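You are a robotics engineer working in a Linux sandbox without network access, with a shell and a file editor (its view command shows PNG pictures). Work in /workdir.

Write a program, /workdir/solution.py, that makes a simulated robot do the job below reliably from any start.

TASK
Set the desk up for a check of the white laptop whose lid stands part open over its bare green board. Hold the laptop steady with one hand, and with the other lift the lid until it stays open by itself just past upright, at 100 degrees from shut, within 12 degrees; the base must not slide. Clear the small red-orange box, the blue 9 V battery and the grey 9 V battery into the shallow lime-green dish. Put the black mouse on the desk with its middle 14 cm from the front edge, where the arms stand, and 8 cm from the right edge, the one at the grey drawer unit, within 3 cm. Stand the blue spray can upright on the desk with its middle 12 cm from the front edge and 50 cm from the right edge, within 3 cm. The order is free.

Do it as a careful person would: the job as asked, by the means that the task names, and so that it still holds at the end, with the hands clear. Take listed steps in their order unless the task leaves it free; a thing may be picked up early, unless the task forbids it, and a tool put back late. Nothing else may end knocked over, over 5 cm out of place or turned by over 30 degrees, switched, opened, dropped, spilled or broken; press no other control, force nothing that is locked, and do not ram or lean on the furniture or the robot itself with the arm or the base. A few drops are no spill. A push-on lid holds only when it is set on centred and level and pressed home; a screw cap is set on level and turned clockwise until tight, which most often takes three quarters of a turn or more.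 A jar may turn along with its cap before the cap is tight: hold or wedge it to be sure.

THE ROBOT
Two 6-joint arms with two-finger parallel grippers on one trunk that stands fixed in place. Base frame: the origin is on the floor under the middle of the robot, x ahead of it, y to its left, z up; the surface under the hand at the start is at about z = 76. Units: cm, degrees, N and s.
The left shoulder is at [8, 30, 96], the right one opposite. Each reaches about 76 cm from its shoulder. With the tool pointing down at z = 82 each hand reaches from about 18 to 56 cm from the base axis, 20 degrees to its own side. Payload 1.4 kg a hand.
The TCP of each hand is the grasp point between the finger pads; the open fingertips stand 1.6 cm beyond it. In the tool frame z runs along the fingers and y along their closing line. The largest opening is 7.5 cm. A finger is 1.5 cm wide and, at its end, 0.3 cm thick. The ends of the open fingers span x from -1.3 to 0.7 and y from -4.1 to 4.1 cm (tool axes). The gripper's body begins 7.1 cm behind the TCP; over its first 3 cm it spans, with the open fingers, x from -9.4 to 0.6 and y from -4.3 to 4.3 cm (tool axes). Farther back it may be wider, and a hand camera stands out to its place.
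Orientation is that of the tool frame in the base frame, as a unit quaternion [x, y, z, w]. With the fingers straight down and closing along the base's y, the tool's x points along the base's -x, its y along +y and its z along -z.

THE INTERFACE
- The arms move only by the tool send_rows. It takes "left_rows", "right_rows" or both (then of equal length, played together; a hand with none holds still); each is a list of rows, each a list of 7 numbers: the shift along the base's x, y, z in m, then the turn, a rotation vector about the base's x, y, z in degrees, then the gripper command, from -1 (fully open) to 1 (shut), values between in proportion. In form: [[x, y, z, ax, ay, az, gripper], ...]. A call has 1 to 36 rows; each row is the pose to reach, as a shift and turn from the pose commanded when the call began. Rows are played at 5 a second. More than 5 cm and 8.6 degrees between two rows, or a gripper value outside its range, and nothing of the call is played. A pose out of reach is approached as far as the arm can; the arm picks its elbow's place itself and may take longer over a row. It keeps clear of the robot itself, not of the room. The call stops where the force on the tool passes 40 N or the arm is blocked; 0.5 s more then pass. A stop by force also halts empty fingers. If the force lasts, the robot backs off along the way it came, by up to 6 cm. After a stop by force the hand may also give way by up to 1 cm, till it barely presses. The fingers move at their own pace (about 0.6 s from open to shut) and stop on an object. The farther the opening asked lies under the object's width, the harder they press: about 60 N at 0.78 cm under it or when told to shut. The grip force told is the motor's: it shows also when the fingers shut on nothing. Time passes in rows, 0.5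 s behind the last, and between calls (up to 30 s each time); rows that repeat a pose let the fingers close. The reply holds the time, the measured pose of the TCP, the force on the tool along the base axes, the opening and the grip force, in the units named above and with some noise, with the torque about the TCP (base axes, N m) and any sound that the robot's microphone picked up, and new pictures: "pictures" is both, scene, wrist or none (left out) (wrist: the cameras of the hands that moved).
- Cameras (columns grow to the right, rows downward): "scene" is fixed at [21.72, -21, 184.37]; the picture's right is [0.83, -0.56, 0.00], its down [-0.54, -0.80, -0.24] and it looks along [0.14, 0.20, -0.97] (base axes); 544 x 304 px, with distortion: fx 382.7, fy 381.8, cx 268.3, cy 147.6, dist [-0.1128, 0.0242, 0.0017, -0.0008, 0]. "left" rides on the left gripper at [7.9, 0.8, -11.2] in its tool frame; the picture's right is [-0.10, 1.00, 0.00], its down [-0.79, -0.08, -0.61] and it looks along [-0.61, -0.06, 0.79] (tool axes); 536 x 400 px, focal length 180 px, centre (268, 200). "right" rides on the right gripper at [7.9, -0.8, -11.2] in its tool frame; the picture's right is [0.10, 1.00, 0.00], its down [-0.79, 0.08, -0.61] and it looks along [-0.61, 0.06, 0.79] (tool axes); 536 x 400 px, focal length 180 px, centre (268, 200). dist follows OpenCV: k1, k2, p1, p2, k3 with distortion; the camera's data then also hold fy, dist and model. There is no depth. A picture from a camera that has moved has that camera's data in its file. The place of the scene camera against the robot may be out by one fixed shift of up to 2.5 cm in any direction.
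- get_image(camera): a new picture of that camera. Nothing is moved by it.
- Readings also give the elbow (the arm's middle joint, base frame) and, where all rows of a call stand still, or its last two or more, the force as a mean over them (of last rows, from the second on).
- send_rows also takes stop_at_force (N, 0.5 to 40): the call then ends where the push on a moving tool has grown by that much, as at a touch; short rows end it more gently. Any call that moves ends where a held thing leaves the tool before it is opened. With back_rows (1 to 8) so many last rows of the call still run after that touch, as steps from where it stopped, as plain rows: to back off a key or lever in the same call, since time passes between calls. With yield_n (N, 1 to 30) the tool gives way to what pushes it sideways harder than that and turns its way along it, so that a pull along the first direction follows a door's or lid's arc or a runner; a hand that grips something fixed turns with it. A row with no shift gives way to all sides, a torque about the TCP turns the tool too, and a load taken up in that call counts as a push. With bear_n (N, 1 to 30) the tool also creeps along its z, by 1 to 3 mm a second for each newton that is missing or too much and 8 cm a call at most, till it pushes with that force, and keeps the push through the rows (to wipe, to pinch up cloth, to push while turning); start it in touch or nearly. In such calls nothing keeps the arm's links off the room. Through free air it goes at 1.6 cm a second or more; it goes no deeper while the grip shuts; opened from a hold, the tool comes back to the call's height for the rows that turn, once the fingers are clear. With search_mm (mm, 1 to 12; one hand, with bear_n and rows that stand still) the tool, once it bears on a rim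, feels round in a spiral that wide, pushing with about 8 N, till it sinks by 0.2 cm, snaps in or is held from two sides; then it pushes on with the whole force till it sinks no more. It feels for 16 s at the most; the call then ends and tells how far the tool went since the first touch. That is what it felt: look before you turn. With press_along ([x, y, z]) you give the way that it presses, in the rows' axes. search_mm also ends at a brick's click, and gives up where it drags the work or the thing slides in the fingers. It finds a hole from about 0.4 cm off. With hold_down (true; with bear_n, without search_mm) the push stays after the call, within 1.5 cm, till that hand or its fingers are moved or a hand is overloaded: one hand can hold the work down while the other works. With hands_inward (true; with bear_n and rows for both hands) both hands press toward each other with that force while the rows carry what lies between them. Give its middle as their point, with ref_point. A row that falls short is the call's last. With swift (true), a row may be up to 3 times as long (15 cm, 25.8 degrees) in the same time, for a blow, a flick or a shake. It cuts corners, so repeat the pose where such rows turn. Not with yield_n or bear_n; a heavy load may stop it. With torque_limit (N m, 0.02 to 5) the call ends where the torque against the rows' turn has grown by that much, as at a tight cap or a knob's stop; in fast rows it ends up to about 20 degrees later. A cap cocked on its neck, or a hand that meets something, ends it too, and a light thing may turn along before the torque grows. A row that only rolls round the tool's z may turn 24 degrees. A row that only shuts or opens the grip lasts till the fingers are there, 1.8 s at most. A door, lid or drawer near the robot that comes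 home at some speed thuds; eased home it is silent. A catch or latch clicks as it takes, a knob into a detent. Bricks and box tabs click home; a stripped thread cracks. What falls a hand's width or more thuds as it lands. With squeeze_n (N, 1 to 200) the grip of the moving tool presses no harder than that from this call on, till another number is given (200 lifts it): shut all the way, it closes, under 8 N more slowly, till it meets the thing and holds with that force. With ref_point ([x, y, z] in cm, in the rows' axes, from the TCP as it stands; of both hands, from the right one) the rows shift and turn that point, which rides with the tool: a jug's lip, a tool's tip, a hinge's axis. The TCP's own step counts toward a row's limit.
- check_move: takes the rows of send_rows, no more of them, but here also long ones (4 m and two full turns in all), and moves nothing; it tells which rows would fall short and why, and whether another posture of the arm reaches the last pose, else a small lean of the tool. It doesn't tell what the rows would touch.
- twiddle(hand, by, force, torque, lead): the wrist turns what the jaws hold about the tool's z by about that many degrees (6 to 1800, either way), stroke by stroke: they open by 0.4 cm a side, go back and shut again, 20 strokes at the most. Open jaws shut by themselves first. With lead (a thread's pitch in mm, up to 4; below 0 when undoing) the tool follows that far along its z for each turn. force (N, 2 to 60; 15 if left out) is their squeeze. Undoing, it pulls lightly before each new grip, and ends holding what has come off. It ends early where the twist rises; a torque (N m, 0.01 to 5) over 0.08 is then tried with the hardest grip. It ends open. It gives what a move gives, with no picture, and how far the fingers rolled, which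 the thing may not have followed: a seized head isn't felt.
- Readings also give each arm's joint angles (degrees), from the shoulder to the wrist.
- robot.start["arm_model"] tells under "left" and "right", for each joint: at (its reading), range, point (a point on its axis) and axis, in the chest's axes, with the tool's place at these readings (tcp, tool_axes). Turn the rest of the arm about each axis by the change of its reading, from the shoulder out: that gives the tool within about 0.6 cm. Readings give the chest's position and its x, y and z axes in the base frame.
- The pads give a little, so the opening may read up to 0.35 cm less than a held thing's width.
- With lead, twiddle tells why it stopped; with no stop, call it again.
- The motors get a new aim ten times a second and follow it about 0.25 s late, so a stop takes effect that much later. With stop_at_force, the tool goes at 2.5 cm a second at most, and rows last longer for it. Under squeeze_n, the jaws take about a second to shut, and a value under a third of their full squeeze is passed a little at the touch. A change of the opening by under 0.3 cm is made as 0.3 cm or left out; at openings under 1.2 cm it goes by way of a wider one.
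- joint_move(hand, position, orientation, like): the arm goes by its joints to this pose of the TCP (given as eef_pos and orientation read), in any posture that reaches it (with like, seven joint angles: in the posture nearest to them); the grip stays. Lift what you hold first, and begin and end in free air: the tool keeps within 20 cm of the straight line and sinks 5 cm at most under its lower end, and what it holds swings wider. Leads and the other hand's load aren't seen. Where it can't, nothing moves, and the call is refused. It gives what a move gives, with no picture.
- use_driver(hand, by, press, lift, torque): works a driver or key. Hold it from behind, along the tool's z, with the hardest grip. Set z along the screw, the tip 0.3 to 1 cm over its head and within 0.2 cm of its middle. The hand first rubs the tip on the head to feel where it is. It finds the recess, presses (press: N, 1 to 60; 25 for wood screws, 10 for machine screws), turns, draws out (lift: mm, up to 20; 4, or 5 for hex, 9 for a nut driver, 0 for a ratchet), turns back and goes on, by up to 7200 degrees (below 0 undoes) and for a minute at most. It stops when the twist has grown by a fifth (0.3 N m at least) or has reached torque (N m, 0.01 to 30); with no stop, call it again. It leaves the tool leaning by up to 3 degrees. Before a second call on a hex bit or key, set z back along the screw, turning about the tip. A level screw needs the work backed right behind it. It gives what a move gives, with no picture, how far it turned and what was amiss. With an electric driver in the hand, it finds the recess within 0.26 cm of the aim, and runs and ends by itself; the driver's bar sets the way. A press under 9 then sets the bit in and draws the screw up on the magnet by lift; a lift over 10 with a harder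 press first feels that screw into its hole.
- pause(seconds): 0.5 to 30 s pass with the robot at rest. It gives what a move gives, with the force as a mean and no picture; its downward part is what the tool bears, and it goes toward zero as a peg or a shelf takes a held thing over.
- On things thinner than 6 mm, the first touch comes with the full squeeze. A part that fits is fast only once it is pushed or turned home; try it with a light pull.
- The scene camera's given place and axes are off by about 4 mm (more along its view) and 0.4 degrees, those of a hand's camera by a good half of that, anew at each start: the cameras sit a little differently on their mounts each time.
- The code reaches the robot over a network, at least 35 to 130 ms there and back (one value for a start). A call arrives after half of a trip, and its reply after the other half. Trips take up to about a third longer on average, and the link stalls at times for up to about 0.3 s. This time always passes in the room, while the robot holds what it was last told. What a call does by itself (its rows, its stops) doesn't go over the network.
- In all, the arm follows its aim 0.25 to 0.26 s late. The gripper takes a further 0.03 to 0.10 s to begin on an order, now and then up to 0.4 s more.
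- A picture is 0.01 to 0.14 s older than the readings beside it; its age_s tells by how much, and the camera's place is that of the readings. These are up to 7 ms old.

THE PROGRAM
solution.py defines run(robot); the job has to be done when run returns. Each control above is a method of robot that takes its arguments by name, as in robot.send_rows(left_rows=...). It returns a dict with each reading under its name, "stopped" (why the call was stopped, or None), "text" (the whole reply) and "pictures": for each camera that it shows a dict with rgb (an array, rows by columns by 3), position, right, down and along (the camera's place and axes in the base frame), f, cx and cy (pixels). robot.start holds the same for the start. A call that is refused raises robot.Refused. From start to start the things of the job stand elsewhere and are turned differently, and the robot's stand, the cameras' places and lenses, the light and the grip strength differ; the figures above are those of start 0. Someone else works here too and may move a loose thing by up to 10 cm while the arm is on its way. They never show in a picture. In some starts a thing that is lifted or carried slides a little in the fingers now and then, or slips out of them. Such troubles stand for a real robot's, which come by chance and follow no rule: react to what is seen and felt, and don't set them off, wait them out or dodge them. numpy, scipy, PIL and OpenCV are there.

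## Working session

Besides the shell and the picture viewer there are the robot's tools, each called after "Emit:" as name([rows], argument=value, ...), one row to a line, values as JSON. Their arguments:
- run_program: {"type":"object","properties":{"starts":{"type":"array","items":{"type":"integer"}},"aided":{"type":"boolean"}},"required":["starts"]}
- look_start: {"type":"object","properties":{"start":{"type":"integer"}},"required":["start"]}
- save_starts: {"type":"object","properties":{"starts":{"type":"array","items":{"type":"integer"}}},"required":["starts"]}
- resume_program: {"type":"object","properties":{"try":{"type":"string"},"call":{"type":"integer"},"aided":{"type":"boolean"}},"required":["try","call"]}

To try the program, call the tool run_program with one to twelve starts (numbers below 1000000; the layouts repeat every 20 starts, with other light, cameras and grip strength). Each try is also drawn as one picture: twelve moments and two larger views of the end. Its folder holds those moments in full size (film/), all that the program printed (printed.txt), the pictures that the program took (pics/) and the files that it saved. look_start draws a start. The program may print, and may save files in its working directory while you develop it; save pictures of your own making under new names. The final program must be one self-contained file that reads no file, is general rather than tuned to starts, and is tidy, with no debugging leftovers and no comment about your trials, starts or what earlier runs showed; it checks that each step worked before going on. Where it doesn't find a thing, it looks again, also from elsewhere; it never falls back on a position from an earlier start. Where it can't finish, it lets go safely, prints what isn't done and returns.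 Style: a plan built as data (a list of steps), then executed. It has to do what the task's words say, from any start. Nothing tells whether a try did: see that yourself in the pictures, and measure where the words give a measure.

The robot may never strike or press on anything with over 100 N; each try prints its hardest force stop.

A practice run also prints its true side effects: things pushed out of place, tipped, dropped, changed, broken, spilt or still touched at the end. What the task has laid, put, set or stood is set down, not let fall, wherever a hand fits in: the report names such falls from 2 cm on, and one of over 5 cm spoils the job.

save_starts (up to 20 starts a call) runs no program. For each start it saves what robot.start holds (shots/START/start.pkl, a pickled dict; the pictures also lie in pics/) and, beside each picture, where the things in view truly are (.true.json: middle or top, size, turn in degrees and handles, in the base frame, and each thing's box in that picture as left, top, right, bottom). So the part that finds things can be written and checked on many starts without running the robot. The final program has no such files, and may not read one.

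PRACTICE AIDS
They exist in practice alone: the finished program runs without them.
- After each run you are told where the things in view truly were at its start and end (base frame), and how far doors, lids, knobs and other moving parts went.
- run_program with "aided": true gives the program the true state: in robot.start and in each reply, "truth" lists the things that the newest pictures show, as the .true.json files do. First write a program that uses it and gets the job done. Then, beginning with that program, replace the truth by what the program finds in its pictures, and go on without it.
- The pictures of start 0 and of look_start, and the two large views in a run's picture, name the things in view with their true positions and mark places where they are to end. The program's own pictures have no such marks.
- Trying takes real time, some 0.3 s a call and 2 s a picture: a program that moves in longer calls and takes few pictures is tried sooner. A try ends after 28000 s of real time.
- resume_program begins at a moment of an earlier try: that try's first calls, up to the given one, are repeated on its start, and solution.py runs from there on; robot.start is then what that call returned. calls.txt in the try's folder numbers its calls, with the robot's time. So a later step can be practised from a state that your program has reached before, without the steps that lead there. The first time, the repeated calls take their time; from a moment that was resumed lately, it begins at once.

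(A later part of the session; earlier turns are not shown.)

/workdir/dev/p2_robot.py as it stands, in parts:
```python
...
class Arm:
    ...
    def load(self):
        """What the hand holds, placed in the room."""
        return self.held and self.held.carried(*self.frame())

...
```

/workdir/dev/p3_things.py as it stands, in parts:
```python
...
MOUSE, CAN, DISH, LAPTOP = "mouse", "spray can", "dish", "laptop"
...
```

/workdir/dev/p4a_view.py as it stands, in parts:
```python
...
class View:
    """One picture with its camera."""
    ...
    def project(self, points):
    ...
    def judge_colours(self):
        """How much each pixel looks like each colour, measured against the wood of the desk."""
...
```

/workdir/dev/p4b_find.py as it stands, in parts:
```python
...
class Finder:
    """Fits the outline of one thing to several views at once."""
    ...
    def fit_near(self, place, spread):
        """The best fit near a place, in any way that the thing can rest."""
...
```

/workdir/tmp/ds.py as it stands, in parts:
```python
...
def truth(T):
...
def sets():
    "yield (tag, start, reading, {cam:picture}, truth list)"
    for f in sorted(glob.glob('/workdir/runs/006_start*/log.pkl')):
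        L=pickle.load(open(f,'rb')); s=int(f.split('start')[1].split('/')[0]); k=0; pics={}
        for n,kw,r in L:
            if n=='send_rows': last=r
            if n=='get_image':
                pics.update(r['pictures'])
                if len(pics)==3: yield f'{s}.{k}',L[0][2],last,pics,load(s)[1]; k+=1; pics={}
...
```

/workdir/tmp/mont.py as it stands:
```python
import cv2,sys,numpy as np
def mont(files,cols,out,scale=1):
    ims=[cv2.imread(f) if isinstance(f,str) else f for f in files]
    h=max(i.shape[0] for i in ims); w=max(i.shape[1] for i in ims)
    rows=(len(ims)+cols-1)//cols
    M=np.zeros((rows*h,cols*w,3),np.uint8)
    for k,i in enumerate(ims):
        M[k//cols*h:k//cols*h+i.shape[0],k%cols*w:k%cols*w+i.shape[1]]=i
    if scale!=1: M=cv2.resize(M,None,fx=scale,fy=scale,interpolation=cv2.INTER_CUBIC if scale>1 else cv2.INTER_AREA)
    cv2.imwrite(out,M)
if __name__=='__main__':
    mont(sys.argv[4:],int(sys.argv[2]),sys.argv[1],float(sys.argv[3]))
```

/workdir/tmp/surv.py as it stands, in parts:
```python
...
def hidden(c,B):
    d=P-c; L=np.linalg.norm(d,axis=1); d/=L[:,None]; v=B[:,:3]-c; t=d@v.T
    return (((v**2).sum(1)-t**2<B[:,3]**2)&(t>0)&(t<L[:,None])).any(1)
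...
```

```bash
cd /workdir/tmp; python3 held.py 009_start2 009_start0 009_start1 009_start3 | cut -c1-120
```

```text
009_start2 16 left 2.92 [('small or', array([-0. , -0.6, -1.3]))]
009_start2 38 left 1.68 [('9 V batt', array([ 0.1, -0.7, -2.7]))]
009_start2 42 left 1.68 [('9 V batt', array([ 0.1, -0.7, -2.7]))]
009_start2 46 left 1.68 [('9 V batt', array([-0.1, -0.9, -2.7]))]
009_start2 69 right 2.54 [('9 V batt', array([-0.3,  1. , -3.2]))]
009_start2 71 right 2.54 [('9 V batt', array([-0.4,  1.1, -3.5]))]
009_start2 73 right 2.54 [('9 V batt', array([ 0.2,  1.2, -3.7]))]
009_start2 76 right 2.54 [('9 V batt', array([-0.2,  1.4, -3.7]))]
009_start2 78 right 2.54 [('9 V batt', array([ 0.7,  0.9, -3.8]))]
009_start2 112 right 4.45 [('wireless', array([ 0.5,  0.7, -0. ]))]
009_start0 17 left 2.34 [('small or', array([-0. ,  0.4, -1.3]))]
009_start0 52 left 1.68 [('9 V batt', array([-0.1,  0.4, -1.8]))]
009_start0 71 right 1.68 [('9 V batt', array([ 0.1,  0.7, -0.3]))]
009_start0 98 right 4.46 [('wireless', array([ 0.2,  0.1, -0.4]))]
009_start0 117 left 4.52 [('contact ', array([ 0.1,  0.1, -2.3]))]
009_start1 16 left 2.34 [('small or', array([-0.1, -0.8, -0.4]))]
009_start1 56 right 1.69 [('9 V batt', array([ 0.7, -0.8, -0.6]))]
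009_start1 76 right 4.46 [('wireless', array([-0.1,  0.3, -0.6]))]
009_start1 94 left 4.52 [('contact ', array([ 0. , -0.2, -1.4]))]
009_start3 16 left 2.93 [('small or', array([ 0.6,  1.5, -1.1]))]
009_start3 35 left 1.68 [('9 V batt', array([ 0.7,  1.3, -0.7]))]
009_start3 60 left 1.68 [('9 V batt', array([ 0.2,  1.4, -0.7]))]
009_start3 101 left 4.54 [('contact ', array([ 0. ,  0.1, -2.8]))]
```

View /workdir/tmp/a.png

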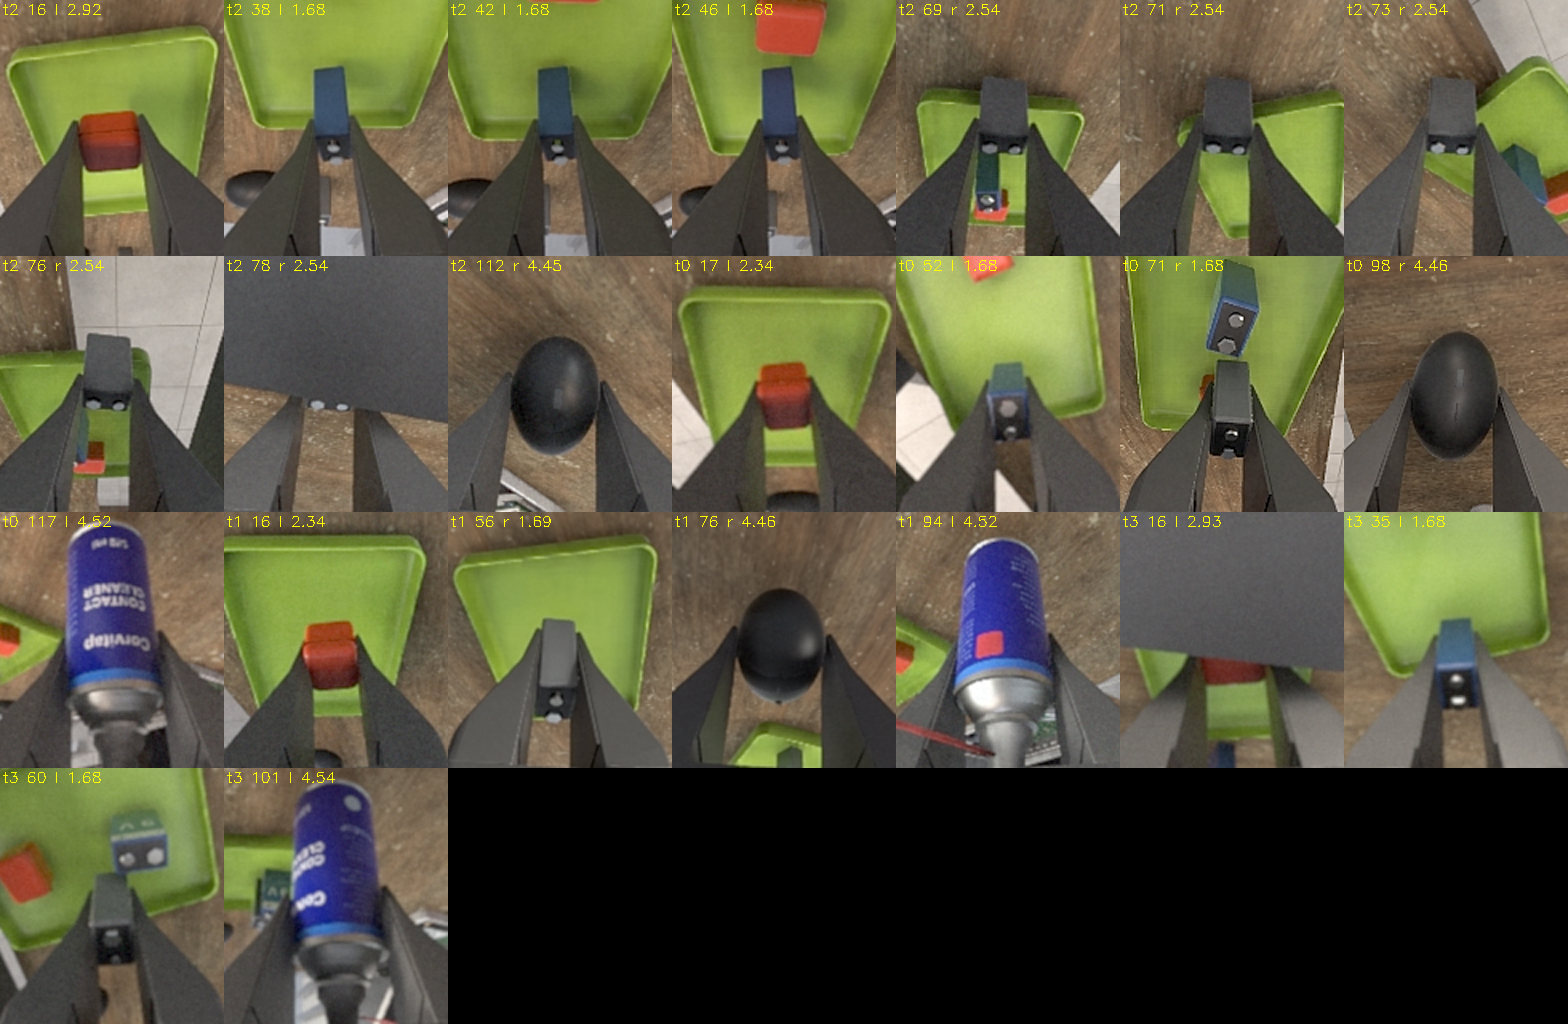

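```bash
cd /workdir/tmp; python3 - <<'E'
from ds import *
ims=[]
for s in (3,7):
    st,T=load(s); th,desk=truth(T); v=View(st['pictures']['scene']); rgb=st['pictures']['scene']['rgb']
    # fix the camera shift with the dish/laptop
    res=.1; F,R=np.meshgrid(np.arange(66,22,-res),np.arange(88,20,-res),indexing='ij')
    P=desk.corner+np.stack([F,R,np.full_like(F,76.6-desk.corner[2])],-1)
    v.hidden[:]=False; v.judge_colours(); v.plain=np.ones_like(v.hidden)
    d=Finder(DISH,[v],desk,[]).fit_near(th[DISH].middle,2); sh=(d.middle-th[DISH].middle)*[1,1,0]; print(sh)
    uv=v.project(P+sh).astype(np.float32); im=cv2.remap(rgb,uv[...,0],uv[...,1],cv2.INTER_CUBIC)[...,::-1].copy()
    for f in range(25,66,5): y=int((66-f)/res); cv2.line(im,(0,y),(680,y),(0,255,255) if f%10==0 else (0,120,120),1); cv2.putText(im,str(f),(0,y),0,.45,(0,255,255))
    for r in range(25,88,5): x=int((88-r)/res); cv2.line(im,(x,0),(x,440),(0,255,255) if r%10==0 else (0,120,120),1); cv2.putText(im,str(r),(x,435),0,.45,(0,255,255))
    ims.append(im)
from mont import mont
mont(ims,2,'a.png')
E
```

```text
[-0.96 -1.62  0.  ]
[2.   0.33 0.  ]
```

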